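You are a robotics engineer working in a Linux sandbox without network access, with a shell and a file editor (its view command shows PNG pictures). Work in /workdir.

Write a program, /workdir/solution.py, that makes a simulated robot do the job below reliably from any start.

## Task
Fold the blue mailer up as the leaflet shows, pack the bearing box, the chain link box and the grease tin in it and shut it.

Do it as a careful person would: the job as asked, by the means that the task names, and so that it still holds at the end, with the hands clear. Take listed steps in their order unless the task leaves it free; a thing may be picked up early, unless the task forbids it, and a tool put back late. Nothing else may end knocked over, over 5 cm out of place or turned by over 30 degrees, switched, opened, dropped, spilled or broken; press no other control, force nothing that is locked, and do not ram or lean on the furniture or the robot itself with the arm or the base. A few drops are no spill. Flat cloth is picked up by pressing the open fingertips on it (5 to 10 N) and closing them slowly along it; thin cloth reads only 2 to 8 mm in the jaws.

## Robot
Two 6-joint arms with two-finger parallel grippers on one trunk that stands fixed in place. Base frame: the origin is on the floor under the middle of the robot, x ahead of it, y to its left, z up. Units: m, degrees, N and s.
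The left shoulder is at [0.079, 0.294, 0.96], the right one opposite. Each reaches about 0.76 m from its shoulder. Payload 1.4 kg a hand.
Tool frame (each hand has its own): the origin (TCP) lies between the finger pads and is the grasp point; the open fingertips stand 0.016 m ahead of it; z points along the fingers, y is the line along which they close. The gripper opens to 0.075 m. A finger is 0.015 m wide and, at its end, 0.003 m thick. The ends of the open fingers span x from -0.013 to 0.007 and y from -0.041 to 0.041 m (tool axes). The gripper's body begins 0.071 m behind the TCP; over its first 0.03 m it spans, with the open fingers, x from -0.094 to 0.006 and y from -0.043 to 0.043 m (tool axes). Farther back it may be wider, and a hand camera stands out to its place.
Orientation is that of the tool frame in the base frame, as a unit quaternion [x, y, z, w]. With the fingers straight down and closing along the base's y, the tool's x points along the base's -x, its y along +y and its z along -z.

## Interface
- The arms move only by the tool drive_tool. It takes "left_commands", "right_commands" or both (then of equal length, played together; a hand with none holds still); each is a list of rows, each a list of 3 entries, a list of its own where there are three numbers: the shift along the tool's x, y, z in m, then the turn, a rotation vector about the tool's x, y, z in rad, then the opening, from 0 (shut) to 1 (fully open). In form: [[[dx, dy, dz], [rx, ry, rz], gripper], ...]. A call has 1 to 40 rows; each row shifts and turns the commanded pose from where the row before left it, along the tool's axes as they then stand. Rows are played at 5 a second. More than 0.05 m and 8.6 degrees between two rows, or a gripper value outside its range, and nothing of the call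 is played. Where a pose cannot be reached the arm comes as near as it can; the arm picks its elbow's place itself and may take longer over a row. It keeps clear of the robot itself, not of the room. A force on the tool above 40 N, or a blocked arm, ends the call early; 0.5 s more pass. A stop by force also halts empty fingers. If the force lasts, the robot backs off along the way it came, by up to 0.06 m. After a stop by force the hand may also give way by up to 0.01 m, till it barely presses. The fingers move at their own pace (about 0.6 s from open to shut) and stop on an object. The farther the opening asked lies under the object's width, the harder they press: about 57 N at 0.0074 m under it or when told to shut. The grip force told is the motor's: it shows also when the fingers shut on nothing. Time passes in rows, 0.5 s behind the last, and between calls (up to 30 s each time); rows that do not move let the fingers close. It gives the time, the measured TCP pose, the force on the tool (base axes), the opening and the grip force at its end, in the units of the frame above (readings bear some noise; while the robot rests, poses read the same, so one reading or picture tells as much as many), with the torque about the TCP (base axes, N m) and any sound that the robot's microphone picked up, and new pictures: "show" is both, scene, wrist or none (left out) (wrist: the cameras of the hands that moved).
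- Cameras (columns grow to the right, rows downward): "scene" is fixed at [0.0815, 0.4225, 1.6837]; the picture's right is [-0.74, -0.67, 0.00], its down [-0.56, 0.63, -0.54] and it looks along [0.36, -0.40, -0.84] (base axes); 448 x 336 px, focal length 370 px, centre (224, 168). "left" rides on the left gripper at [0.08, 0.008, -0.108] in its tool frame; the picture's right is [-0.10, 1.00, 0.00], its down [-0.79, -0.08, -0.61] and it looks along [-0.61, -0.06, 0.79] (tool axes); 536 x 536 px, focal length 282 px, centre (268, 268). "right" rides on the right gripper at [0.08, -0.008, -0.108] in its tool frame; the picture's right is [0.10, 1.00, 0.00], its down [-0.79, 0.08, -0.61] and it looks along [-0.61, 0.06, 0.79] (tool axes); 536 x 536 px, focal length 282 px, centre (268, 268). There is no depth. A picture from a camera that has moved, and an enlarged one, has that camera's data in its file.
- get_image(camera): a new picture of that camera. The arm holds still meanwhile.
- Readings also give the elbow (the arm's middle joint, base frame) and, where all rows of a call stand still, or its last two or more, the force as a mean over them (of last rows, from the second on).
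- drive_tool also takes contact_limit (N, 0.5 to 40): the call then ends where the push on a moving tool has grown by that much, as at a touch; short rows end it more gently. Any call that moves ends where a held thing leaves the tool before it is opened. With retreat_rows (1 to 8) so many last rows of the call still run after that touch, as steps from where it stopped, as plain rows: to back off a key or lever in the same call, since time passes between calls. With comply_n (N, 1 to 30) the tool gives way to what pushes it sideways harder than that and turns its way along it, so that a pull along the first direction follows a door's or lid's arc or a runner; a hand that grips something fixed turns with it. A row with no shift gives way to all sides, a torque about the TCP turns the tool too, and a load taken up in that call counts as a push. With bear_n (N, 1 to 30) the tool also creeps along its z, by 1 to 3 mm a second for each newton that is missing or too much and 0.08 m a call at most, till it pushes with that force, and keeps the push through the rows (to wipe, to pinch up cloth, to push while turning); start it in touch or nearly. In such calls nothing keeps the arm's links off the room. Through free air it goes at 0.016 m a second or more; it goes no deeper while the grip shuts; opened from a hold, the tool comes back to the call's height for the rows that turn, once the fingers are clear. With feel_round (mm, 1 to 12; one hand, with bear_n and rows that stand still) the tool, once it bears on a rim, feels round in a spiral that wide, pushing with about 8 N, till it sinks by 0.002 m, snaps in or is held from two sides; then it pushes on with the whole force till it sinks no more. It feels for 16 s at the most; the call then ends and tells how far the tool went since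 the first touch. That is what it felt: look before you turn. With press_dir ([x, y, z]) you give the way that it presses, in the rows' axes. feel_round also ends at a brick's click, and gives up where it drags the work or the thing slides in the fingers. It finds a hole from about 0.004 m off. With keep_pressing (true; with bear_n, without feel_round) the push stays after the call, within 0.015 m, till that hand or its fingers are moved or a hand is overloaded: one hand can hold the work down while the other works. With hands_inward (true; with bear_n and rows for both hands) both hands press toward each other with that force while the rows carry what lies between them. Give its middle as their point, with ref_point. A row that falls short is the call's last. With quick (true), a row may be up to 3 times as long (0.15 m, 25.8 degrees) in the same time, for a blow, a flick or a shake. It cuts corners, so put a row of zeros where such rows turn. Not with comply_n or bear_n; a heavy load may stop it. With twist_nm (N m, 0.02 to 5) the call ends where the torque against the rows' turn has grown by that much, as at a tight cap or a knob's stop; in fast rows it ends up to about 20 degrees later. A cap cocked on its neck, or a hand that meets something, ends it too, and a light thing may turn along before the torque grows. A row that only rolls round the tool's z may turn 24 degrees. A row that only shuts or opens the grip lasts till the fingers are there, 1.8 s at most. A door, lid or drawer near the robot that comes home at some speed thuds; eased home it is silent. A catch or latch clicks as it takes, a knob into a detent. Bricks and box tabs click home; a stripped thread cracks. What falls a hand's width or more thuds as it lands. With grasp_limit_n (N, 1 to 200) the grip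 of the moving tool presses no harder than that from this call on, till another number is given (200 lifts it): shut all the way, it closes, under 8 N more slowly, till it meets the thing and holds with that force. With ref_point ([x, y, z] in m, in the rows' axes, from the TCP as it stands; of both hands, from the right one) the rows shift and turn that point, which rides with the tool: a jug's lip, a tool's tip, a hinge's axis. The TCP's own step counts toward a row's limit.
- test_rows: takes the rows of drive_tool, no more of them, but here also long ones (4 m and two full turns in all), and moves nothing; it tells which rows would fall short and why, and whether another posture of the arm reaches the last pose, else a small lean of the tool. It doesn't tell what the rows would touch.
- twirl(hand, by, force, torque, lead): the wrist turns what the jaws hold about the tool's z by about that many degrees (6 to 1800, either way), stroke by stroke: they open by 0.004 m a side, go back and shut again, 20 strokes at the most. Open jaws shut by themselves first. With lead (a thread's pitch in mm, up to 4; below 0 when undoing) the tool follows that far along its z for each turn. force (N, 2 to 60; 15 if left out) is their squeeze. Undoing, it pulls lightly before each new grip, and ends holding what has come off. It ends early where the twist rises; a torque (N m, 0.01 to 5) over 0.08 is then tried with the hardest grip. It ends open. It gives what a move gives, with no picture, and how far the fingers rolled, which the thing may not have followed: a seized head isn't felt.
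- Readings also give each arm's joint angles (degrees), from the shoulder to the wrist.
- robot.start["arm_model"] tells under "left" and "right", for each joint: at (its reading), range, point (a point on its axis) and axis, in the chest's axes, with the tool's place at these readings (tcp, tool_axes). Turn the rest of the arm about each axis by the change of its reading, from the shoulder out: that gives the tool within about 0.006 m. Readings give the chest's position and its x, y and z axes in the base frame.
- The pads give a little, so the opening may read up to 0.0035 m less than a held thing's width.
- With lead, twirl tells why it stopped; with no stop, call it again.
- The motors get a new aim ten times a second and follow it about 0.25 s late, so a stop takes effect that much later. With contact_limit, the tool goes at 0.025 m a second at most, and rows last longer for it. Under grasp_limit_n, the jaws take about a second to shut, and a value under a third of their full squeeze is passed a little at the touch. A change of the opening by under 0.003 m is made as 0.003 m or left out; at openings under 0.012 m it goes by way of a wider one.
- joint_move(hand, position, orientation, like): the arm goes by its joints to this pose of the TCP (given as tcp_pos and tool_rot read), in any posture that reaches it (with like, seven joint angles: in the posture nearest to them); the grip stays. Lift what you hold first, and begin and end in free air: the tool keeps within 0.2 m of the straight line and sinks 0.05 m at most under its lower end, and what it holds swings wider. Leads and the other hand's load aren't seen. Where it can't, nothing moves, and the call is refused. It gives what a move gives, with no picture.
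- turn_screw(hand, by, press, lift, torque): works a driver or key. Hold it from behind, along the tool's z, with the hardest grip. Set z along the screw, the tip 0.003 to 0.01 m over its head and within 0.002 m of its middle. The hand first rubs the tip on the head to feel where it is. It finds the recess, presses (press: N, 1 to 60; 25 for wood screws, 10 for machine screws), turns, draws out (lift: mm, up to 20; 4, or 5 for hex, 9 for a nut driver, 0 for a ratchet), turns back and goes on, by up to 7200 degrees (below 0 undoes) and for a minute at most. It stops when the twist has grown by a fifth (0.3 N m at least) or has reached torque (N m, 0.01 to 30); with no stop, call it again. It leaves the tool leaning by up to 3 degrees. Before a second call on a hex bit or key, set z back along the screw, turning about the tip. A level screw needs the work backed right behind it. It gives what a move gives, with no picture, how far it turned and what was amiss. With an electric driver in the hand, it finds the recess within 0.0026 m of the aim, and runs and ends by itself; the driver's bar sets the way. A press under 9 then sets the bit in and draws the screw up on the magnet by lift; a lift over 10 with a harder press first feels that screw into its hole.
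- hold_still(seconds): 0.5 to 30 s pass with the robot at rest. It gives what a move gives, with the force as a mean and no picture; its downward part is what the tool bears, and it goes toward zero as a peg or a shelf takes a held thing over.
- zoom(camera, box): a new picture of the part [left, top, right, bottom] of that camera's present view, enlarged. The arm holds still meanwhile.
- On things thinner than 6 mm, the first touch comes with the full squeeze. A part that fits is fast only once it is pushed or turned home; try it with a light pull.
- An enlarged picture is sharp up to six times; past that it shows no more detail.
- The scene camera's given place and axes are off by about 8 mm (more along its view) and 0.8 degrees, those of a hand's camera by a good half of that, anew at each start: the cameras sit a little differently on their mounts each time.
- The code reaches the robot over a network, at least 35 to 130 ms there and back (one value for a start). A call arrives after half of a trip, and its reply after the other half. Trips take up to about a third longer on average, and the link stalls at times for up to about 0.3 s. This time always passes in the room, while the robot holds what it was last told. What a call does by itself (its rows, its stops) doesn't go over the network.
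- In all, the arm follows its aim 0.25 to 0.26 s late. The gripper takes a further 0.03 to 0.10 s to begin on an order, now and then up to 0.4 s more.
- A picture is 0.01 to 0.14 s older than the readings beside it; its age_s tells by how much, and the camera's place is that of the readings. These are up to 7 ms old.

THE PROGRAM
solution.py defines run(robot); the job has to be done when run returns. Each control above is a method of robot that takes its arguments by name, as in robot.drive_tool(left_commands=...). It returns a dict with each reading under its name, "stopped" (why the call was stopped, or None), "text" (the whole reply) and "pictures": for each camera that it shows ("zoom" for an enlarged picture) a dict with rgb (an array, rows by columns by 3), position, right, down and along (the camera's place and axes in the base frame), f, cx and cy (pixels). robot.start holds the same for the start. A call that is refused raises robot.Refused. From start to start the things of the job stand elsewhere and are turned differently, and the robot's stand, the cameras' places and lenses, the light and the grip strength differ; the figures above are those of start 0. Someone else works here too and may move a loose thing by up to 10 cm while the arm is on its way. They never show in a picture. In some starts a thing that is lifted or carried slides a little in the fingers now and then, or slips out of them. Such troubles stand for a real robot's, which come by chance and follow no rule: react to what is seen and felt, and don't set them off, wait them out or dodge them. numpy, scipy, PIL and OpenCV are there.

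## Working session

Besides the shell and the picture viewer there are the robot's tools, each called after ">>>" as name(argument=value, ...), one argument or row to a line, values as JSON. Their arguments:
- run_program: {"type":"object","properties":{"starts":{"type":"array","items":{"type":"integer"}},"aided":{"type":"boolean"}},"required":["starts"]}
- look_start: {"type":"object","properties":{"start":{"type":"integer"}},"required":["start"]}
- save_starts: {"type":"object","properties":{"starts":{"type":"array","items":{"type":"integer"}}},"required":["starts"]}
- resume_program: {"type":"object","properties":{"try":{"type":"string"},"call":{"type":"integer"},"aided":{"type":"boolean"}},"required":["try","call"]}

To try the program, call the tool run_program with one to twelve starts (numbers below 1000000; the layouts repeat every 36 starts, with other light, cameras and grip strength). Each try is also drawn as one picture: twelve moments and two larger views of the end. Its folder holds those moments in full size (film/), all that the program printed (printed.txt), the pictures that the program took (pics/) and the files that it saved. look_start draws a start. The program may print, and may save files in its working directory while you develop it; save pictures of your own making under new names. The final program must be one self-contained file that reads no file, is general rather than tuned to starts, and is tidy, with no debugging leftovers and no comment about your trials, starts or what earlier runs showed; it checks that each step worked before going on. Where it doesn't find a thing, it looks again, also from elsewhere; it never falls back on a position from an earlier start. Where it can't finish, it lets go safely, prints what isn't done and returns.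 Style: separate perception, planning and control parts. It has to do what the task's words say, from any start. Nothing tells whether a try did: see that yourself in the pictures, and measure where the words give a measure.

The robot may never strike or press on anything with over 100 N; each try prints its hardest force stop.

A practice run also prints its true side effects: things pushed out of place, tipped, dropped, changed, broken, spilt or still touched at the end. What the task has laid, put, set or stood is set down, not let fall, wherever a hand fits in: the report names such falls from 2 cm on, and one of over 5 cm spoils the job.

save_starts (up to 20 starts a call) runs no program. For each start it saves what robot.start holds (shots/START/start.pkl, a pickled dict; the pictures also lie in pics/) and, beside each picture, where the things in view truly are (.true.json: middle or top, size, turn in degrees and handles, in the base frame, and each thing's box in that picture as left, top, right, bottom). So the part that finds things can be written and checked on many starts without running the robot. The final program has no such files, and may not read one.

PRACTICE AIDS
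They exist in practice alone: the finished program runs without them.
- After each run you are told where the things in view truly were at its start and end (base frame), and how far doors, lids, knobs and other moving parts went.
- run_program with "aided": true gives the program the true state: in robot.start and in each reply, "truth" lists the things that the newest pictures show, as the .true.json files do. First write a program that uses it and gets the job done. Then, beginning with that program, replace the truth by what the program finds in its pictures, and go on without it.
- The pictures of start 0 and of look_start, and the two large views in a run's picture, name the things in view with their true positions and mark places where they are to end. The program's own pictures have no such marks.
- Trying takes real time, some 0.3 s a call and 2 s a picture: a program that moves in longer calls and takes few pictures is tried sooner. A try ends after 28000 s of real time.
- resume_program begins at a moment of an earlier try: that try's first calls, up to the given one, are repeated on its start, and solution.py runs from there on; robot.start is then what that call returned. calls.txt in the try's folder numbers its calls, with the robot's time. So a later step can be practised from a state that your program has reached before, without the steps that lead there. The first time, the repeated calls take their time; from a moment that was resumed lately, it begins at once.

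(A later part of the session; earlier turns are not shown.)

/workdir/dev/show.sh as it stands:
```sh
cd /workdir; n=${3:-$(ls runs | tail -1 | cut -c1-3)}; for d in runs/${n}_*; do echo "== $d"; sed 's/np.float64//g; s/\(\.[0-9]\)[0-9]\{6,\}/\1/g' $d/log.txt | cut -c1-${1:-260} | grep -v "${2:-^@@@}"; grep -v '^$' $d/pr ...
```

```bash
cd /workdir; cat dev/e_ulid.py dev/g_llid.py dev/g_job.py
```

```text
LID_PLACE = bench_place(0.398, 0.11, 0)


def through(points, pace):
    """Pairs of angles along straight lines through these points."""
    return [np.array(a) + k * np.subtract(b, a) for a, b in zip(points, points[1:])
            for k in np.linspace(0, 1, 2 + int(np.abs(np.subtract(b, a)).max() / pace))[1:]]


def tuck_bend_stroke(radius, slants, flip, raised, mailer):
    """Pinches the right edge of the tuck flap, and bends it by rolling the wrist.

    slants: how far the fingers point toward the crease, at the beginning and at the end."""
    now, lid, top = mailer.angles["tuck"], mailer.angles["lid"], 108

    def held(angle, **more):
        share = (angle - now) / (top - now)
        bends = {"tuck": angle, "lid": lid - share * raised}
        R = tool_axes(turn(EZ, slants[0] + share * (slants[1] - slants[0])) @ EY, flip * EX)
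        return Step(mailer.bent(bends).panels["tuck"] @ at(R, [0.2286 + radius, -0.06, -CARD / 2], TIP - 0.002 * EX),
                    bends=bends, **more)

    start, last = held(now), held(rest_angle(top))
    return Stroke(
        handled=("tuck",),
        approach=[Step(start.pose @ Pose(-0.05 * EZ), gap=0.024), Step(start.pose @ Pose(-0.028 * EZ))],
        grasp=[start] + [Step(start.pose, gap=0.0)] * 6,
        work=[held(angle) for angle in np.linspace(now, top, 10)[1:]],
        back=[held(angle) for angle in np.linspace(top, last.bends["tuck"], 5)[1:]],
        release=[Step(last.pose, gap=0.02)] * 3,
        leave=[Step(last.pose @ Pose(-0.045 * EZ), bends=last.bends)])


def tuck_bend_designs():
    return [partial(tuck_bend_stroke, radius, slants, flip, raised)
            for slants in ((0, 0), (8, 8), (10, -10), (20, 0), (20, -20), (30, 0))
            for raised in (0, 8) for radius in (0.028, 0.034) for flip in (-1, 1)]


def tuck_stroke(radius, path, along, lean, flip, mailer):
    """A fingertip on the back of the tuck flap bends it and, by friction, steers the lid.

    path: the lid's opening and the flap's angle, from the first push to where the flap is let go."""
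    upright, now = 180 - mailer.angles["back"], mailer.angles["tuck"]

    def step(opening, angle, behind=0.0, **more):
        bends = {"lid": upright - opening, "tuck": angle}
        panel = mailer.bent(bends).panels["tuck"]
        R, _ = pusher(mailer.pose.R[:, 0], lean, np.interp(angle - opening, (-90, -40, 10, 60), (-10, 4, 20, 34)), flip)
        force = (1 + spring_force("tuck", angle, rest, radius)) * (behind == 0) * panel.R[:, 2]
        point = panel @ [0.2286 + radius, along, -CARD - behind]
        return Step(at(R, point, leading_corner(R, panel.R[:, 2])), force=force, bends=bends, **more)

    rest, top = now, int(np.argmax([angle for _, angle in path]))
    start = step(mailer.opening(), now, 0.012)
    bending = [(mailer.opening(), now)] + [point for point in path[:top + 1] if point[1] > now]
    work = [step(*angles, speed=0.02) for angles in bending[:1] + through(bending, 8)]
    rest = rest_angle(path[top][1])
    end = step(*path[-1], 0.008)
    end.pose = end.pose.shifted(0.004 * EZ)
    return Stroke(
        handled=("tuck",),
        approach=[Step(start.pose @ Pose(-0.035 * EZ), gap=0.0), start],
        work=work, on=[step(*angles, speed=0.02) for angles in through(path[top:], 5)],
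        leave=[end, Step(end.pose @ Pose(-0.04 * EZ))])


TUCK_BEND = 0.044, [(1, 3), (2, 38), (3.5, 56), (6, 70), (10, 82), (15, 90), (24, 98), (36, 108), (42, 118), (45, 60)]
TUCK_IN = 0.034, [(41, 80), (43, 100), (40, 114), (21, 110), (23, 100)]


def tuck_designs(move, side):
    """side: that of the other hand, which holds the mailer."""
    return [partial(tuck_stroke, *move, side * along, lean, flip)
            for along in (0.015, 0, -0.015) for lean in (20, 28, 12) for flip in (-1, 1)]


def steady_stroke(side, along, lean, tilt, flip, force, mailer, push=None):
    """The shut fingertips press on the top of a side wall, outside the lid's way."""
    wall = Swing(mailer, sided("outer", side), side * along)
    R, corner = pusher(-wall.out, lean, tilt, flip)
    top = at(R, wall.point(90, 0.0635, 0.0025), corner * [1, 0, 1])
    return Stroke(
        handled=side_panels(side),
        approach=[Step(top @ Pose(-0.04 * EZ), gap=0.0), Step(top.shifted(0.008 * EZ))],
        press=[Step(top, speed=0.015)] + [Step(top, force=-force * k * EZ) for k in (0.25, 0.5, 0.75, 1)],
        brace=[Step(top, force=bracing(push, -force))])


def steady_designs(side, force, **more):
    return [partial(steady_stroke, side, along, lean, tilt, flip, force, **more)
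            for along in (0.0, 0.015, -0.015) for tilt in (26, 32) for lean in (0, 12, 24) for flip in (-1, 1)]


def shut_stroke(along, lean, tilt, flip, mailer):
    """The shut fingertips press the lid home by its front edge."""
    lid, shut = Swing(mailer, "lid", along), 180 - mailer.angles["back"]
    R, _ = pusher(mailer.pose.R[:, 0], lean, tilt, flip)

    def step(angle, behind=0.0, force=0.0):
        point = lid.point(angle, 0.096, -CARD / 2 - behind)
        return Step(at(R, point, leading_corner(R)), force=force * lid.radial(angle + 90), bends={"lid": angle}, speed=0.025)

    start = step(min(mailer.angles["lid"], shut), 0.012)
    return Stroke(
        handled=("lid", "tuck"),
        approach=[Step(start.pose.shifted(0.03 * EZ), gap=0.0), start],
        work=[step(angle, force=2) for angle in np.linspace(start.bends["lid"], shut, 5)]
        + [step(shut, force=force) for force in (5, 8, 11, 14, 14, 14, 14)],
        leave=[step(shut, force=7), step(shut), step(shut, 0.01), step(shut, 0.05)])


def shut_designs():
    return [partial(shut_stroke, along, lean, tilt, flip)
            for along in (0.0, 0.02) for tilt in (8, 18) for lean in (20, 30, 10) for flip in (-1, 1)]

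    # ---- the lid ----

    def bend_wing(self, side):
        wing, hand = sided("wing", side), HANDS[side < 0]
        for _ in range(3):
            stroke = self.first_feasible(hand, (
                self.steered(hand, partial(push_stroke, wing, side * along, 0.041, 168, 0.028)) for along in (0.005, 0.015)))
            self.hold_by(other(hand), partial(front_clasp_designs, -side, 12), ("front",), stroke, "clasp")
            self.perform(hand, stroke, {"lid": 6, wing: 15})
            if self.mailer.angles[wing] > 84:
                return
        raise JobFailed(f"the {wing} would not bend")

    def hold_by(self, hand, designs, handled, work, kind):
        """Holds the mailer by these panels, out of the way of the other hand's stroke."""
        states = {tuple(step.bends.items()) for step in work.steps() if step.bends}
        card = np.vstack([self.mailer.bent(dict(bends)).cloud(handled) for bends in states | {()}])
        space = Space(card, work.swept())
        arm = self.arms[hand]
        if arm.hold and space.clearance(arm.spheres(), touching=True) > 0.002:
            return
        push = max((step.force for step in work.steps()), key=lambda force: np.linalg.norm(force[:2]))
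        stroke = choose_stroke(arm.model, self.mailer, designs(push=push), lambda *_: space)
        if stroke is None:
            raise JobFailed(f"the {hand} hand has no room to hold the mailer down")
        logplan(hand, stroke)
        self.let_go(hand)
        if sphere_distances(stroke.swept(), self.arms[other(hand)].spheres()).min() < 0.03:
            self.park(other(hand))
        self.play(hand, self.prepare(hand, stroke, []), "approach", "press")
        arm.hold = kind

    def lower_lid(self):
        stroke = self.first_feasible("right", (
            self.steered("right", partial(push_stroke, "lid", along, 0.095, 84, 0.07)) for along in (0.055, 0.065)))
        self.hold_by("left", partial(steady_designs, 1, 16), side_panels(1), stroke, "press")
        self.perform("right", stroke, {"lid": 12, "tuck": 4})

    def push_tuck(self, move):
        stroke = self.plan("right", tuck_designs(move, 1))
        self.hold_by("left", partial(steady_designs, 1, 16), side_panels(1), stroke, "press")
        self.perform("right", stroke, {"lid": 10, "tuck": 12})

    def press_lid(self):
        self.perform("right", self.plan("right", shut_designs(), self.arms["left"].spheres()), {"lid": 5})
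# =============================================================================
# The job
# =============================================================================

class Job:
    def __init__(self, robot):
        self.body = Body(robot)
        self.arms = self.body.arms
        self.mailer, self.locked, self.spares = None, {}, {}
        self.chance = np.random.default_rng(0)

    # ---- moving about ----

    def space(self, hand):
        return Space(self.mailer.cloud(), self.arms[other(hand)].spheres(), Room(self.spares))

    def go(self, hand, posture, gap=None, rest=1, **more):
        """Takes an arm through free space to a posture."""
        arm = self.arms[hand]
        route = find_route(arm.model, arm.aim, posture, max(arm.gap, gap or 0.0), self.space(hand), **more)
        self.body.follow({hand: arm.joint_track(route, gap)}, rest=rest)
        if rest > 2:
            arm.learn_lag()

    def let_go(self, hand):
        """Takes the pressure off a hand that holds the mailer, and lifts it."""
        arm = self.arms[hand]
        if arm.hold:
            pose = arm.goal()
            opening = [Step(pose, gap=0.032)] * 5 * (arm.hold == "clasp")
            arm.hold = None
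            self.body.move(hand, [Step(pose, force=arm.force / 2), Step(pose), *opening, Step(pose.shifted(0.045 * EZ))], rest=4)

    def park(self, hand):
        self.let_go(hand)
        self.go(hand, PARKED)

    def plan(self, hand, designs, others=np.zeros((0, 4))):
        stroke = choose_stroke(self.arms[hand].model, self.mailer, designs, spaces(self.mailer, others))
        if stroke is None:
            raise JobFailed(f"the {hand} hand has no room to work")
        logplan(hand, stroke)
        return stroke

    def hold_down(self, hand, spots, force, work):
        """Holds the mailer on the bench, out of the way of the other hand's stroke: by the side
        wall once that is finished, and until then by pressing on one of these spots."""
        arm, side = self.arms[hand], side_of(hand)
        clasp = self.mailer.is_rolled(side)
        states = {tuple(step.bends.items()) for step in work.steps() if step.bends}
        card = np.vstack([self.mailer.bent(dict(bends)).cloud(side_panels(side) * clasp) for bends in states | {()}])
        space = Space(card, work.swept())
        push = max((step.force for step in work.steps()), key=lambda force: np.linalg.norm(force[:2]))
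        if arm.hold and (clasp or not push[:2].any()) and space.clearance(arm.spheres(), touching=True) > 0.002:
            self.body.move(hand, [Step(arm.goal(), force=-force * EZ)])
            return
        designs = clasp_designs(side, force, push=push) if clasp else press_designs(hand, spots, force, 0.06, push=push)
        stroke = choose_stroke(arm.model, self.mailer, designs, lambda *_: space)
        if stroke is None:
            raise JobFailed(f"the {hand} hand has no room to hold the mailer down")
        log('hold', hand, stroke.design.args[1:3], '%.1f' % stroke.merit)
        self.let_go(hand)
        if sphere_distances(stroke.swept(), self.arms[other(hand)].spheres()).min() < 0.03:
            self.park(other(hand))
        self.play(hand, self.prepare(hand, stroke, []), "approach", "press")
        arm.hold = "clasp" if clasp else "press"

    def prepare(self, hand, stroke, watch):
        """Goes to the stroke's beginning, looks again, and fits the stroke to the mailer as it then stands."""
        self.let_go(hand)
        self.go(hand, stroke.postures[0], stroke.steps()[0].gap, rest=4)
        self.observe({name: 3 for name in watch}, [hand], insist=False)
        return stroke.design(self.mailer)

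    def play(self, hand, stroke, *parts, **options):
        """Does these parts of a stroke, or all of them."""
        for name in parts or stroke.parts:
            steps = stroke.parts[name]
            self.body.move(hand, steps, rest={"leave": 4, "approach": 2}.get(name, 1), grasp_limit_n=stroke.grips.get(name, 25), **options)
            if name == "approach":
                self.body.settle(hand)
            self.mailer = self.mailer.bent(next((step.bends for step in steps[::-1] if step.bends), {}))
            if name not in ('approach', 'release', 'leave'): log('   ', name, err(self.body, hand), 'gap %.1f' % (self.body.gap(hand)*1e3))
            if getattr(self,'snaps',0): snap(self,hand,'s%03d%s'%(self.body.robot.n,name)); save('k%d'%self.body.robot.n,self)

    def perform(self, hand, stroke, watch):
        self.play(hand, self.prepare(hand, stroke, watch))
        self.observe(watch, mover=hand)

    # ---- the flat blank ----

    def calibrate(self):
        blank = locate_flat_blank([View(p) for p in self.body.reply["pictures"].values()], BENCH + CARD)
        self.mailer = Mailer(blank)
        calibration = Calibration({hand: arm.model for hand, arm in self.arms.items()}, BENCH + CARD)
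        calibration.new_stay(blank)
        for hand in HANDS:
            arm, views = self.arms[hand], []
            self.park(other(hand))
            for posture in survey_postures(arm.model, hand, self.mailer.pose, 8, self.chance):
                self.go(hand, posture, FULL_GAP, rest=4)
                views.append(self.body.look(hand))
                fit = fit_flat_blank(views[-1], calibration.blank().inverse() @ views[-1].pose)
                if fit is None:
                    log('nofit')
                    continue
                calibration.add(hand, arm.q.copy(), arm.way.copy(), *fit)
                calibration.solve()
                self.mailer = Mailer(calibration.blank())
            tips = find_fingertips(views, arm.model.mount)
            if tips is not None:
                calibration.tips[hand] = views[0], tips
            log(hand, tips is not None, np.round(calibration.solve(), 1))
        self.mailer = Mailer(calibration.blank())

    def observe(self, spread=None, hands=HANDS, mover=None, insist=True):
        """Fits the mailer to new pictures; while it is in doubt, the mover looks from elsewhere."""
        spread = {name: 2.5 for name, angle in self.mailer.angles.items() if abs(angle) > 5} | (spread or {})
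        spread = {name: width for name, width in spread.items() if name not in self.locked}
        views = {hand: self.body.look(hand) for hand in hands}
        for attempt in range(3):
            seen = track_mailer(list(views.values()), self.mailer, spread)
            if seen.unsure(spread) and mover:
                wide = {name: 40 for name in seen.unsure(spread) if spread.get(name, 0) > 6}
                seen = max(seen, track_mailer(list(views.values()), self.mailer, spread | wide), key=lambda s: s.merit)
            unsure = seen.unsure(spread)
            if attempt == 0:
                unsure += [name for name in spread if name not in unsure
                           and abs(seen.mailer.angles[name] - self.mailer.angles[name]) > 5 + spread[name]]
            report(self, list(views.values()), seen, spread)
            if not unsure or mover is None or attempt == 2:
                break
            posture = viewing_posture(self.arms[mover].model, mover, views[mover], self.mailer,
                                      [name for name in unsure if name != "floor"], self.space(mover), self.chance)
            if posture is not None:
                self.go(mover, posture, rest=4)
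                views[attempt] = self.body.look(mover)
        if insist or "floor" not in unsure:
            self.mailer = seen.mailer

    def drag(self, goal):
        """Both hands press on the mailer and slide it to the goal."""
        strokes, taken = {}, np.zeros((0, 4))
        for hand in HANDS[::-1]:
            strokes[hand] = self.plan(hand, press_designs(hand, drag_spots(hand, self.mailer), 8, goal=goal), taken)
            taken = strokes[hand].spheres[0]
        for hand in HANDS:
            self.let_go(hand)
        for hand, stroke in strokes.items():
            self.go(hand, stroke.postures[0], 0.0, rest=4)
        self.observe()
        for part in ("approach", "press"):
            self.body.move_both({hand: stroke.design(self.mailer).parts[part] for hand, stroke in strokes.items()})
        for _ in range(4):
            distance, angle = self.mailer.pose.gap(goal)
            if distance < 0.004 and angle < 1.5:
                break
            self.body.move_both({hand: drag_steps(self.arms[hand].goal(), stroke.design.args[1], 8, self.mailer.pose, goal)
                                 for hand, stroke in strokes.items()}, rest=3)
            self.mailer = self.mailer.placed(goal)
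            self.observe()
        for hand in HANDS:
            self.arms[hand].hold = "press"
            self.let_go(hand)

    def slide(self, goal):
        """The right hand takes its side wall and slides the mailer to the goal."""
        arm = self.arms["right"]
        self.park("left")
        if arm.hold != "clasp":
            stroke = self.plan("right", clasp_designs(-1, 2, goal=goal))
            self.play("right", self.prepare("right", stroke, []), "approach", "press")
            arm.hold = "clasp"
        self.body.move("right", slide_steps(arm.goal(), self.mailer.pose, goal), rest=4)
        self.mailer = self.mailer.placed(goal)
        self.observe()

    def place(self, goal):
        for _ in range(4):
            distance, angle = self.mailer.pose.gap(goal)
            if distance < 0.01 and angle < 3:
                return
            move = self.slide if self.mailer.is_rolled(-1) else self.drag
            move(self.mailer.pose.toward(goal, min(1.0, 35 / max(angle, 1))))
        raise JobFailed("the mailer would not slide into place")

    # ---- the front and the back wall ----

    def lift_ear(self, wall):
        ear, outward = sided("ear_" + wall, 1), 1 if wall == "back" else -1
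        stroke = self.plan("left", ear_lifts(wall))
        self.hold_down("right", [(x, -185) for x in (16 * outward, 0, 16)], 14, stroke)
        self.perform("left", stroke, {ear: 15})

    def first_feasible(self, hand, groups, enough=4.0):
        """The best stroke of the first group of designs that has one with enough margin, or None."""
        space_at = spaces(self.mailer)
        for designs in groups:
            stroke = choose_stroke(self.arms[hand].model, self.mailer, designs, space_at)
            if stroke is not None and stroke.merit > enough:
                logplan(hand, stroke)
                return stroke
        raise JobFailed(f"the {hand} hand has no room to work")

    def steered(self, hand, design):
        return steered_designs(self.arms[hand].model, self.mailer, design, spaces(self.mailer))

    def raise_wall(self, wall):
        ear = sided("ear_" + wall, 1)
        self.place(WALL_PLACES[wall])
        for _ in range(8):
            now, ear_now = self.mailer.angles[wall], self.mailer.angles[ear]
            if now > 76:
                return
            if now < 12 and ear_now < 25:
                self.lift_ear(wall)
                continue
            if wall == "front" and now > 35 and ear_now < 22:
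                groups = [[partial(tip_over_stroke, wall, along, 0.0626, 168, tilt, flip)
                           for tilt in (8, 16) for flip in (1, -1)] for along in (-0.03, 0.02)]
            else:
                groups = [designs for top, designs in carry_plans(wall) if rest_angle(top) > now - 5]
            stroke = self.first_feasible("left", groups)
            self.hold_down("right", [(0, -190), (16, -190)], 14, stroke)
            self.perform("left", stroke, {wall: 8, ear: 15, sided("ear_" + wall, -1): 6})
            save('w%d' % self.body.robot.n, self)
        raise JobFailed(f"the {wall} wall would not stand up")

    def fold_ear(self, wall, side):
        ear, hand = sided("ear_" + wall, side), HANDS[side < 0]
        for _ in range(3):
            self.place(EAR_PLACES[wall, side])
            down = -np.sign(self.mailer.crease(ear)[1][2])
            stroke = self.first_feasible(hand, (
                self.steered(hand, partial(push_stroke, ear, down * lower, 0.044, 140, 0.03))
                for lower in (0.012, 0.0, -0.005)))
            self.hold_down(other(hand), [(x, -190 * side) for x in (0, 16, 32)], 14, stroke)
            self.perform(hand, stroke, {wall: 4, ear: 15})
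            if self.mailer.angles[ear] > 58:
                return
        raise JobFailed(f"the {ear} would not fold in")

    # ---- the side walls ----

    def hold_floor(self, hand, work):
        self.hold_down(hand, [(x, y * side_of(hand)) for y in (25, 40, 55) for x in (0, -8)], 14, work)

    def raise_side(self, side):
        hand, (outer, inner) = HANDS[side < 0], curled(side, 0, 0)
        for _ in range(5):
            if self.mailer.angles[outer] > 25:
                return
            designs = side_designs(raise_side_stroke, side) if self.mailer.angles[inner] > 10 else side_lifts(side)
            stroke = self.first_feasible(hand, [designs])
            self.hold_floor(other(hand), stroke)
            self.perform(hand, stroke, {outer: 10, inner: 10, sided("ear_back", side): 8})
            save('s%d' % self.body.robot.n, self)
        raise JobFailed(f"the {outer} wall would not rise")

    def brace(self, hand):
        """This hand draws the front and the back wall upright by the ears on its side."""
        arm, side = self.arms[hand], side_of(hand)
        watch = {name: 5 for name in ("front", "back", sided("ear_front", side), sided("ear_back", side))}
        self.let_go(hand)
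        self.observe(watch)
        stroke = self.prepare(hand, self.plan(hand, brace_designs(side), self.arms[other(hand)].spheres()), watch)
        self.play(hand, stroke)
        for _ in range(3):
            self.observe(watch)
            lean = [UPRIGHT - self.mailer.angles[wall] for wall in ("front", "back")]
            if max(lean) < 3:
                return
            pose = arm.goal().shifted(0.0005 * (lean[0] - lean[1]) * self.mailer.pose.R[:, 0])
            self.body.move(hand, [Step(pose, gap=arm.gap - 0.001 * max(sum(lean), 3.5), force=arm.force)] * 4, rest=3)
        raise JobFailed("the walls would not stand upright")

    def roll_side(self, side):
        hand, helper = HANDS[side < 0], HANDS[side > 0]
        stroke = self.first_feasible(hand, [side_designs(roll_stroke, side)])
        self.hold_floor(helper, stroke)
        stroke = self.prepare(hand, stroke, curled(side, 0, 0))
        self.play(hand, stroke, "approach", "sweep")
        self.mailer = self.mailer.bent({sided(ear, side): 95 for ear in ("ear_front", "ear_back")})
        if not self.locked:
            self.brace(helper)
        self.play(hand, stroke, "work")
        if (self.arms[hand].pose().p - self.arms[hand].goal().p)[2] > 0.012:
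            raise JobFailed("the inner wall would not go down")
        self.play(hand, stroke, "pinch", "ease", "iron", "relax", "leave")
        if not self.locked:
            self.arms[helper].hold = "press"
            self.let_go(helper)

    def close_side(self, side):
        """Rolls the inner wall down till both its tabs have clicked into the floor."""
        hand, (outer, inner) = HANDS[side < 0], curled(side, 0, 0)
        home = self.body.clicks + 2
        for _ in range(4):
            if self.mailer.angles[outer] < 78:
                self.roll_side(side)
            else:
                self.play(hand, self.prepare(hand, self.first_feasible(hand, [seat_designs(side)]), []))
            if self.body.clicks >= home:
                return self.lock_side(side)
            self.observe({outer: 15, inner: 15, "front": 4, "back": 4}, mover=hand)
        raise JobFailed(f"the tabs of the {inner} wall would not click home")

    def lock_side(self, side):
        self.locked |= curled(side, 90, 180) | {sided(ear, side): 90 for ear in ("ear_front", "ear_back")}
        self.mailer = self.mailer.bent(self.locked)
        self.observe({sided(ear, -side): 6 for ear in ("ear_front", "ear_back")})
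```

```bash
cd /workdir; cat dev/f_ctl.py dev/x_dev.py dev/e39.py dev/e38.py tmp/h.py tmp/dry.py; cat tmp/t3.py | head -50
```

```text
# =============================================================================
# Control
# =============================================================================

ROW_TIME = 0.2


class Arm:
    """One arm's state, and the rows that make its soft joints follow a path."""

    def __init__(self, start, hand):
        self.hand, self.model = hand, ArmModel(start, hand)
        self.chain = self.model.chain
        self.q = joint_reading(start, hand)
        self.aim, self.command = self.q.copy(), self.q.copy()
        self.way, self.force = np.zeros(6), np.zeros(3)
        self.gap = min(FULL_GAP, start[hand + "_finger_gap"])
        self.trim = np.zeros((2, 6))
        self.hold = None

    def pose(self):
        return self.model.tool(self.q, self.way)

    def goal(self):
        return self.model.tool(self.aim, self.way)

    def camera(self):
        return self.model.camera(self.q + self.model.give(self.q, self.force), self.way)

    def spheres(self):
        """The room that the arm takes, both where it is and where it is told to be."""
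        return np.vstack([arm_spheres(self.model, q, self.gap) for q in (self.aim, self.command)])

    def lag(self):
        """How far each joint trails its command, for the way it last went."""
        load = np.abs(self.chain.weight_torque(self.aim))
        friction = np.radians([0.33, 0.4, 0.7, 0.5, 0.6, 0.6] + load * [0, 0.09, 0.02, 0.7, 0.7, 0])
        forward = (1 + self.way) / 2
        return self.way * friction + forward * self.trim[1] + (1 - forward) * self.trim[0]

    def learn_lag(self):
        """Takes most of what the resting arm is short of its aim into the lag."""
        self.trim += (0.5 + 0.25 * np.array([-self.way, self.way])) * np.clip(self.aim - self.q, -0.012, 0.012)

    def row_counts(self, steps, speed):
        counts, pose = [], self.goal()
        for step in steps:
            distance, angle = pose.gap(step.pose)
            pace, pose = (step.speed or speed) * ROW_TIME, step.pose
            counts.append(int(max(1, np.ceil(max(distance / pace, angle / min(7.0, pace * 400)) - 0.02))))
        return counts

    def track(self, steps, speed, counts=None):
        """Joint aims, gaps and forces, one for each row, along straight lines through the steps."""
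        out, q, pose, gap, force = [], self.aim, self.goal(), self.gap, self.force
        for step, count in zip(steps, self.row_counts(steps, speed) if counts is None else counts):
            new_gap = gap if step.gap is None else step.gap
            for k in np.arange(1, count + 1) / count:
                q, miss = self.model.solve(pose.toward(step.pose, k), q, self.way, margin=np.radians(1.5))
                if miss > 0.002:
                    raise JobFailed(f"the {self.hand} arm cannot reach {np.round(step.pose.p, 3)}")
                out.append((q, gap + k * (new_gap - gap), force + k * (step.force - force)))
            pose, gap, force = step.pose, new_gap, step.force
        return out

    def joint_track(self, postures, gap=None):
        out, q = [], self.aim
        for posture in postures:
            travel = self.chain.forward(q)[0].gap(self.chain.forward(posture)[0])[0]
            count = int(max(1, np.ceil(max(np.degrees(np.abs(posture - q)).max() / 7, travel / 0.035))))
            out += [(q + (posture - q) * k / count, self.gap if gap is None else gap, np.zeros(3))
                    for k in range(1, count + 1)]
            q = posture
        return out

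    def advance(self, aim, gap, force):
        """The command that brings the joints to this aim against their friction."""
        change = aim - self.aim
        self.way = np.where(np.abs(change) > np.radians(0.04), np.sign(change),
                            np.clip(self.way + change / np.radians(0.04), -1, 1))
        self.aim, self.gap, self.force = aim, gap, force
        self.trim *= np.exp(-np.abs(change).max())
        return self.clamp(aim + self.lag() + self.chain.lead(aim, force))

    def clamp(self, q):
        return np.clip(q, self.chain.limits[:, 0] + 0.004, self.chain.limits[:, 1] - 0.004)

    def rows_needed(self, start, command):
        distance, angle = self.chain.forward(start)[0].gap(self.chain.forward(command)[0])
        return int(max(1, np.ceil(max(distance / 0.046, angle / 8.2))))

    def rows(self, start, command, gap, count):
        first, last = self.chain.forward(start)[0], self.chain.forward(command)[0]
        poses = [first.toward(last, k / count) for k in range(count + 1)]
        changes = [before.inverse() @ pose for before, pose in zip(poses, poses[1:])]
        return [[change.p.tolist(), log_rot(change.R).tolist(), float(np.clip(gap / FULL_GAP, 0, 1))]
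                for change in changes]

    def start_afresh(self):
        self.aim, self.command = self.q.copy(), self.q.copy()
        self.way, self.force = np.zeros(6), np.zeros(3)


class Body:
    """Both arms and the cameras, behind the robot's calls."""

    def __init__(self, robot):
        self.robot, self.reply = robot, robot.start
        self.arms = {hand: Arm(robot.start, hand) for hand in HANDS}
        self.clicks = 0

    def _read(self, reply):
        self.reply = reply
        self.clicks += str(reply.get("heard")).count("click")
        for hand, arm in self.arms.items():
            if hand + "_joint angles" in reply:
                arm.q = joint_reading(reply, hand)
        return reply

    def _play(self, frames, **options):
        """Plays frames, each a joint command and a gap for every moving hand, in as few calls as may be."""
        while frames:
            rows, ends = {hand: [] for hand in frames[0]}, []
            for frame in frames:
                count = max(self.arms[hand].rows_needed(self.arms[hand].command, frame[hand][0]) for hand in frame)
                if ends and ends[-1] + count > 40:
                    break
                for hand, (command, gap) in frame.items():
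                    rows[hand] += self.arms[hand].rows(self.arms[hand].command, command, gap, count)
                    self.arms[hand].command = command
                ends.append(len(rows[hand]))
            before=self.reply
            reply = self._read(self.robot.drive_tool(**{hand + "_commands": r for hand, r in rows.items()}, **options))
            if reply["stopped"]: log('STOP',reply['stopped'][:70],list(rows),*[(h,before[h+'_force'],reply[h+'_force']) for h in HANDS])
            if "left the tool" in (reply["stopped"] or ""):
                for hand in rows:
                    self.arms[hand].command = self.arms[hand].q.copy()
                frames = frames[min(len(frames) - 1, np.searchsorted(ends, int(re.search(r"row (\d+)", reply["stopped"])[1]))):]
            elif reply["stopped"] or "out of reach" in reply["text"]:
                for hand in rows:
                    self.arms[hand].start_afresh()
                raise JobFailed(reply["stopped"] or [l for l in reply["text"].split("\n") if "out of reach" in l][0])
            else:
                frames = frames[len(ends):]

    def follow(self, tracks, rest=1, **options):
        """Plays the arms' tracks together; the shorter one holds still at its end."""
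        count = max(len(track) for track in tracks.values()) + rest
        commands = {hand: [(self.arms[hand].advance(*point), point[1]) for point in track] for hand, track in tracks.items()}
        self._play([{hand: c[min(k, len(c) - 1)] for hand, c in commands.items()} for k in range(count)], **options)

    def move(self, hand, steps, speed=0.04, **options):
        """One hand goes through its steps; if the other holds the work down, it leans against the push."""
        tracks, holder = {hand: self.arms[hand].track(steps, speed)}, self.arms[other(hand)]
        if holder.hold and (any(force[:2].any() for _, _, force in tracks[hand]) or holder.force[:2].any()):
            tracks[holder.hand] = [(holder.aim, holder.gap, bracing(force, holder.force[2]))
                                   for _, _, force in tracks[hand]]
        self.follow(tracks, **options)

    def move_both(self, steps, speed=0.04, **options):
        """Both hands go through their steps, keeping pace with each other."""
        counts = np.max([self.arms[hand].row_counts(steps[hand], speed) for hand in HANDS], 0)
        self.follow({hand: self.arms[hand].track(steps[hand], speed, counts) for hand in HANDS}, **options)

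    def settle(self, hand, within=0.003):
        """Nudges the joints that have stuck well short of their aim or slid past it."""
        arm = self.arms[hand]
        for _ in range(2):
            arm.learn_lag()
            if arm.pose().gap(arm.goal())[0] < within:
                break
            error = arm.aim - arm.q
            log('      settle',np.round(np.degrees(error),2),'%.1f'%(arm.pose().gap(arm.goal())[0]*1e3))
            arm.way = np.where(error * arm.way > 0, np.sign(error), 0.6 * np.sign(error) * (np.abs(error) > 0.003))
            self.follow({hand: [(arm.aim, arm.gap, arm.force)]}, rest=2)

    def gap(self, hand):
        return self.reply[hand + "_finger_gap"]

    def look(self, hand):
        picture = self.robot.get_image(camera=hand)["pictures"][hand]
        blockers = [arm_spheres(arm.model, arm.q, arm.gap) for arm in self.arms.values()]
        return View(picture, self.arms[hand].camera(), np.vstack(blockers), 8 if self.arms[hand].force.any() else 1)


import pickle, time, os, sys, types, traceback
np.set_printoptions(precision=4, suppress=True, linewidth=200)
def log(*a):
    open('log.txt','a').write(' '.join(str(x) for x in a)+'\n')
class Counted:
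    def __init__(s,robot,n=0): s._r=robot; s.n=n; s.start=robot.start; s.Refused=robot.Refused; s.T={}; s.t=0; s._up(robot.start); s.A=true_angles(s); s.M=None
    def _up(s,r):
        s.t=r.get('time_s',s.t)
        if r.get('truth'): s.T=s.T|{t['name'].replace('blue mailer ',''):t for t in r['truth']}
    def __getattr__(s,k):
        if k.startswith('_'): raise AttributeError(k)
        f=getattr(s._r,k)
        def g(**kw):
            s.n+=1; r=f(**kw)
            if k=='drive_tool' and r.get('truth'): s.T={}
            s._up(r)
            if k=='drive_tool':
                A=true_angles(s); ch=[f"{short(n)}={v:.0f}" for n,v in sorted(A.items()) if abs(v-s.A.get(n,v))>2.5]
                s.A|={n:v for n,v in A.items() if abs(v-s.A.get(n,999))>2.5}
                m=s.T.get('blue mailer')
                if m and (s.M is None or np.abs((np.r_[m['centre'],m['yaw']/400,m['tilt']/400]-s.M)).max()>.0035):
                    s.M=np.r_[m['centre'],m['yaw']/400,m['tilt']/400]; ch.append(f"M={m['centre']} {m['yaw']+90} t{m['tilt']}")
                if ch: log(f'      #{s.n}',*ch)
            snd=[l for l in r.get('text','').split('\n') if 'sound' in l.lower() or 'click' in l.lower()]
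            if snd: log('   SOUND',s.n,r.get('heard'))
            return r
        return g
TN={'front wall':'front','back wall':'back','lid':'lid','tuck flap':'tuck'}
for _s in ('left','right'):
    for _a,_b in (('front ear','ear_front'),('back ear','ear_back'),('outer wall','outer'),('wall top','top'),('inner wall','inner'),('lid wing','wing')): TN[_s+' '+_a]=_b+'_'+_s
def short(n): return n.replace('_left','L').replace('_right','R').replace('ear_front','ef').replace('ear_back','eb')
def true_angles(robot): return {TN.get(k,k):t['now'] for k,t in robot.T.items() if 'now' in t}
def angles(robot):
    m=robot.T.get('blue mailer',{})
    return f"#{robot.n} M={m.get('centre',[0]*3)[:2]} {m.get('yaw',-90)+90:.0f} "+' '.join(f"{short(k)}={v:.0f}" for k,v in sorted(true_angles(robot).items()) if abs(v)>0.6)
def logplan(hand,s):
    f=lambda a:('z%s x%s'%(np.round(a[:,2],1),np.round(a[:,0],1)) if a.ndim==2 else str(np.round(a,3))) if isinstance(a,np.ndarray) else str(round(a,3) if isinstance(a,float) else '' if isinstance(a,list) else a)
    log('plan',hand,s.design.func.__name__,' '.join(map(f,s.design.args)).replace('  ',' ').replace('. ',' '),'m%.0f'%s.merit)
def err(body,h):
    a=body.arms[h]; return f"err {np.round((a.pose().p-a.goal().p)*1e3).astype(int)} F {np.round(body.reply[h+'_force']).astype(int)}"
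def report(job,views,seen,spread):
    r=job.body.robot; M=seen.mailer; T=true_angles(r)
    log(f"  see#{r.n}",np.round(M.pose.p[:2],3),'%.1f'%heading(M.pose.R[:,0]),'s%.2f/%d'%(seen.share(),len(seen.shown)),*[f"{short(n)}={M.angles[n]:.0f}"+(f"({T[n]:.0f})" if abs(T.get(n,M.angles[n])-M.angles[n])>2 else '') for n in spread if spread[n]>3 or abs(T.get(n,M.angles[n])-M.angles[n])>2],seen.unsure(spread) or '')
    _reg(); pickle.dump(([(dict(rgb=v.rgb,f=v.f,cx=v.centre[0],cy=v.centre[1]),v.pose.p,v.pose.R,v.blockers,v.slack) for v in views],M.pose.p,M.pose.R,M.angles,r.T),open(f'see{r.n:03d}.pkl','wb'))
def _reg():
    m=types.ModuleType('<run_path>'); m.__dict__.update(globals()); sys.modules['<run_path>']=m
def save(name,job):
    _reg(); body=job.body; r,rep=body.robot,body.reply; body.robot=None; body.reply=None
    pickle.dump((job,r.n),open(name+'.pkl','wb')); body.robot,body.reply=r,rep; log('CHECKPOINT',name,r.n,'t',r.t)
def load(path,robot):
    _reg(); job,n=pickle.load(open('/workdir/runs/'+path+'.pkl','rb')); job.body.robot=Counted(robot,n); job.body.reply=robot.start
    for a in job.arms.values(): a.__dict__.setdefault('hold','press' if a.force.any() else None)
    job.mailer=job.mailer.bent({}); job.snaps=0; job.body.__dict__.setdefault('clicks',0); job.__dict__.setdefault('locked',{}); job.spares={[s for s in SPARES if s.name==k.name][0]:v for k,v in job.__dict__.get('spares',{}).items()}
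    job.__dict__.setdefault('chance',np.random.default_rng(0))
    for a in job.arms.values(): a.chain.limits[2,0]=np.radians(26)
    return job
def guarded(f):
    def run(robot):
        try: f(robot)
        except Exception as e: log("EXC",repr(e)[:600],[(f.name,f.lineno) for f in traceback.extract_tb(e.__traceback__)][2:])
    return run
def snap(job,hand,name,size=150):
    v=job.body.look(hand); a=job.arms[hand]
    u=v.project((a.pose()@TIP)[None])[0] if not isinstance(v.project((a.pose()@TIP)[None]),tuple) else v.project((a.pose()@TIP)[None])[0][0]
    x,y=int(u[0]),int(u[1]); im=np.pad(v.rgb,((size,size),(size,size),(0,0)))[y:y+2*size,x:x+2*size]
    cv2.imwrite(name+'.png',cv2.resize(im[...,::-1].astype('u1'),(400,400),interpolation=cv2.INTER_CUBIC))
    log('snap',name,angles(job.body.robot),'tip',np.round(job.mailer.pose.inverse()@(a.pose()@TIP)*1e3,1),err(job.body,hand))
def resync(job,hands=HANDS):
    r=job.body.robot
    for h in hands:
        P=job.body.reply
        rep=job.body._read(r.joint_move(hand=h,position=list(np.add(P[h+'_tcp_pos'],[0,0,.004])),orientation=P[h+'_tool_rot'],like=P[h+'_joint angles']))
        a=job.arms[h]; a.start_afresh(); a.gap=min(FULL_GAP,rep[h+'_finger_gap']); a.trim*=0
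        a.command=a.chain.inverse(pose_reading(P,h).shifted([0,0,.004]),a.q)[0]
        log('resync',h,np.round(np.degrees(a.command-a.q),1))
def rawup(job,h,d,g):
    R=pose_reading(job.body.reply,h).R; n=int(d/.005)
    job.body._read(job.body.robot.drive_tool(**{h+'_commands':[[(R.T@EZ*d/n).tolist(),[0,0,0],g]]*n+[[[0,0,0],[0,0,0],g]]*3}))
def state(job,name,*names):
    T=true_angles(job.body.robot); log(name,*[f"{short(n)}={T.get(n,-99):.1f}" for n in names])
def logspares(job,view,fits):
    T=job.body.robot.T; o=[]
    for s,f in fits.items():
        t=T.get(s.name)
        o.append(s.name[:2]+(' -' if f is None else f" {f[1]:.2f} {np.round(f[0].p[:2],3)}"+(f" d{np.round((f[0].p[:2]-t['centre'][:2])*1e3)} {wrap(heading(f[0].R[:,0])-t['yaw'],180)*s.faces:.0f}" if t else '')))
    log(f'  spares#{job.body.robot.n}',*o)
    _reg(); pickle.dump(([(dict(rgb=view.rgb,f=view.f,cx=view.centre[0],cy=view.centre[1]),view.pose.p,view.pose.R,view.blockers,view.slack)],job.mailer.pose.p,job.mailer.pose.R,job.mailer.angles,T),open(f'spa{job.body.robot.n:03d}.pkl','wb'))
def chunked(n):
    plain=Body.move
    def move(self,hand,steps,**k):
        if not any(s.bends and s.force.any() for s in steps): return plain(self,hand,steps,**k)
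        for i in range(0,len(steps),n):
            plain(self,hand,steps[i:i+n],**k); b=steps[i:i+n][-1].bends or {}
            log('     >',*[f"{short(a)}={v:.0f}" for a,v in b.items()],err(self,hand),'| T',*[f"{short(a)}={true_angles(self.robot).get(a,-99):.1f}" for a in b])
    Body.move=move
@guarded
def run(robot):
    job=load('075_start0/l0',robot); job.spares={}; chunked(2)
    job.push_tuck(TUCK_BEND)
    save('l1',job)
@guarded
def run(robot):
    job=load('067_start0/p1',robot); job.spares={}; chunked(5)
    job.place(LID_PLACE); job.let_go('right')
    job.bend_wing(1)
    job.bend_wing(-1)
    save('w2',job)
    job.lower_lid()
    save('l0',job)
    job.push_tuck(TUCK_BEND)
    save('l1',job)
import sys,pickle,types
sys.path.insert(0,'/workdir/tmp')
import lib
from lib import *
np.set_printoptions(precision=4, suppress=True, linewidth=200)
sys.modules['<run_path>']=lib
lib.log=print
def getjob(p):
    j=pickle.load(open("/workdir/runs/"+p+".pkl","rb"))[0]; j.mailer=j.mailer.bent({})
    for a in j.arms.values(): a.chain.limits[2,0]=np.radians(26)
    return j
from h import *
import lib
def dry(job):
    for a in job.arms.values(): a.__dict__.setdefault('hold','press' if a.force.any() else None); job.body.clicks=0; job.__dict__.setdefault('locked',{}); job.snaps=0; job.spares={}
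    job.__dict__.setdefault('chance',np.random.default_rng(0))
    class R:
        n=0; T={}; t=0
        def drive_tool(s,**k): s.n+=1; s.t+=.2*len(k.get('left_commands') or k['right_commands'])+.6; return dict(stopped=None,text='')
    job.body.robot=R(); job.body.reply={'left_force':0,'right_force':0}
    lib.Job.observe=lambda *a,**k:None; lib.Body.settle=lambda *a,**k:None; lib.Arm.learn_lag=lambda *a:None; lib.Body.gap=lambda s,h:.009; lib.Arm.pose=lib.Arm.goal
    lib.save=lambda *a:None; lib.err=lambda *a:''; lib.angles=lambda *a:''; lib.guarded=lambda f:f
    lib.log=lambda *a: None if str(a[0]).startswith('  ') else print(*a)
    return job
lib.guarded=lambda f:f
exec('def logplan'+open('/workdir/dev/x_dev.py').read().split('def logplan')[1].split('def err')[0],lib.__dict__)
def use(f): exec(open('/workdir/dev/'+f).read(),lib.__dict__)
def why(job,hand,design,others=np.zeros((0,4)),thr=14,room=ROOM):
    model=job.arms[hand].model; s=design(job.mailer); q=None; gap=0; bends={}; out=[]
    for part,steps in s.parts.items():
      for k,st in enumerate(steps):
        q2=find_posture(model,st.pose,q)
        if q2 is None:
            qq,miss=model.solve(st.pose,q if q is not None else np.r_[0,.6,1.5,1,1.5,0]); out.append(f'{part}{k}:IK{np.degrees(qq).round().astype(int).tolist()}'); q=qq; continue
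        q=q2; gap=gap if st.gap is None else st.gap; bends=st.bends or bends
        S=arm_spheres(model,q,gap); B=job.mailer.bent(bends); n=len(HAND_SPHERES)
        best=min(((cKDTree(B.panels[nm]@p.cloud).query(S[FINGER_END:,:3])[0]-.0015-S[FINGER_END:,3]).min(),nm,int((cKDTree(B.panels[nm]@p.cloud).query(S[FINGER_END:,:3])[0]-S[FINGER_END:,3]).argmin())+FINGER_END) for nm,p in PANELS.items() if nm not in s.handled)
        nm=lambda i:str((HAND_SPHERES[i,:3]*1e3).round().astype(int).tolist()).replace(' ','') if i<n else f'link{i-n}'
        rc=room.clearance(S); rc[:FINGER_END]=3*rc[:FINGER_END]+.012
        lim=np.degrees(np.minimum(q-model.chain.limits[:,0],model.chain.limits[:,1]-q)); lim[2]=(np.degrees(q[2])-22)/1.5
        oc=sphere_distances(S,others)-Space.ARM_MARGIN
        c=[(best[0]*1e3+6,best[1]+nm(best[2])),(rc.min()*1e3+6,'room'+nm(rc.argmin())),(lim.min(),f'j{lim.argmin()}'),(body_clearance(model.chain,q+model.chain.lead(q,st.force),gap)*1e3,'body'),(oc.min()*1e3+6,'arm'+nm(oc.argmin()))]
        out+=[f'{part}{k}:{w}={v:.0f}' for v,w in c if v<thr]
    seen=set(); out=[o for o in out if not (o.split(':')[1] in seen or seen.add(o.split(':')[1]))]
    print(design.args,' '.join(out))
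lib.snap=lambda *a:None; lib.state=lambda *a:None
lib.chunked=lambda n:None
from dry import *
job=dry(getjob('075_start0/l0'))
for d in tuck_bend_designs():
    if d.args[0]==.028 and d.args[3]==8: why(job,'right',d,job.arms['left'].spheres(),thr=10)
```

```bash
cd /workdir; ls runs/075_start0 runs/076_start0 runs/075_start0/film; ls shots/0 shots/0/pics; sh dev/show.sh 200 '^@@@' 076 | tail -40
```

```text
runs/075_start0:
calls.txt
film
film.png
l0.pkl
l1.pkl
log.txt
pics
printed.txt
see488.pkl
see493.pkl
see502.pkl
see504.pkl
see523.pkl
see525.pkl
solution.py

runs/075_start0/film:
00_1077s.png
01_1077s.png
02_1135s.png
03_1135s.png
04_1135s.png
05_1195s.png
06_1195s.png
07_1259s.png
08_1259s.png
09_1259s.png
10_1319s.png
11_1319s.png

runs/076_start0:
calls.txt
film
film.png
l1.pkl
log.txt
pics
printed.txt
see504.pkl
see530.pkl
see532.pkl
solution.py
shots/0:
pics
start.pkl

shots/0/pics:
000_left.json
000_left.png
000_left.true.json
000_right.json
000_right.png
000_right.true.json
000_scene.json
000_scene.png
000_scene.true.json
     > lid=49 tuck=-0 err [-5 -1 -5] F [3 4 1] | T lid=52.5 tuck=0.1
      #509 lid=68
     > lid=65 tuck=1 err [-3 -2 -6] F [3 3 0] | T lid=67.6 tuck=1.1
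      #510 lid=81
     > lid=80 tuck=2 err [-2 -2 -5] F [1 0 3] | T lid=81.4 tuck=1.9
      #511 lid=88 tuck=12
     > lid=87 tuck=10 err [-1 -2 -4] F [0 0 4] | T lid=87.7 tuck=12.1
      #512 tuck=21
     > lid=87 tuck=24 err [ 2 -3  0] F [-2 -1  6] | T lid=87.5 tuck=21.1
      #513 tuck=35
     > lid=87 tuck=38 err [ 4 -4  1] F [-3 -1  6] | T lid=87.1 tuck=34.9
      #514 tuck=43
     > lid=86 tuck=50 err [ 2 -4  2] F [-4 -1  7] | T lid=86.8 tuck=42.6
      #515 tuck=48
     > lid=84 tuck=63 err [ 0 -4  3] F [-7 -5  8] | T lid=86.5 tuck=48.1
      #516 tuck=52
     > lid=81 tuck=76 err [-5 -6 -1] F [-7 -3  2] | T lid=86.3 tuck=51.7
     > lid=76 tuck=86 err [-9 -6 -8] F [-7 -2  0] | T lid=86.1 tuck=53.7
     > lid=69 tuck=94 err [ -9  -6 -14] F [-6  0 -1] | T lid=86.2 tuck=53.4
      #519 tuck=30
     > lid=59 tuck=103 err [ 5 -5 -6] F [-3  0  0] | T lid=87.8 tuck=30.2
      #520 lid=74
     > lid=50 tuck=113 err [17 -3  2] F [ 0 -1 -2] | T lid=74.2 tuck=28.2
      #521 lid=71
     > lid=47 tuck=118 err [17 -5  2] F [ 0  0 -2] | T lid=70.6 tuck=28.2
    work err [17 -5  2] F [ 0  0 -2] gap 0.0
     > lid=46 tuck=108 err [16 -6  0] F [3 3 0] | T lid=69.5 tuck=28.2
     > lid=46 tuck=99 err [15 -8 -4] F [ 1  0 -1] | T lid=71.3 tuck=28.2
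     > lid=45 tuck=89 err [10 -8 -8] F [ 0 -1 -1] | T lid=70.5 tuck=28.2
      #525 lid=67
     > lid=45 tuck=79 err [ 5 -6 -9] F [-1  0 -2] | T lid=66.7 tuck=28.2
      #526 lid=62
     > lid=44 tuck=70 err [ 2 -4 -9] F [ 0  0 -2] | T lid=62.4 tuck=28.2
      #527 lid=58
     > lid=44 tuck=60 err [-1 -3 -9] F [-1  0 -1] | T lid=58.1 tuck=28.2
    on err [-1 -3 -9] F [-1  0 -1] gap 0.0
      #528 lid=54
  see#530 [0.39  0.113] 1.1 s0.82/334 lid=53 tuck=28 wingR=86(89) 
  see#532 [0.391 0.115] 1.1 s0.73/565 lid=54 tuck=28 
CHECKPOINT l1 532 t 1323.6
```

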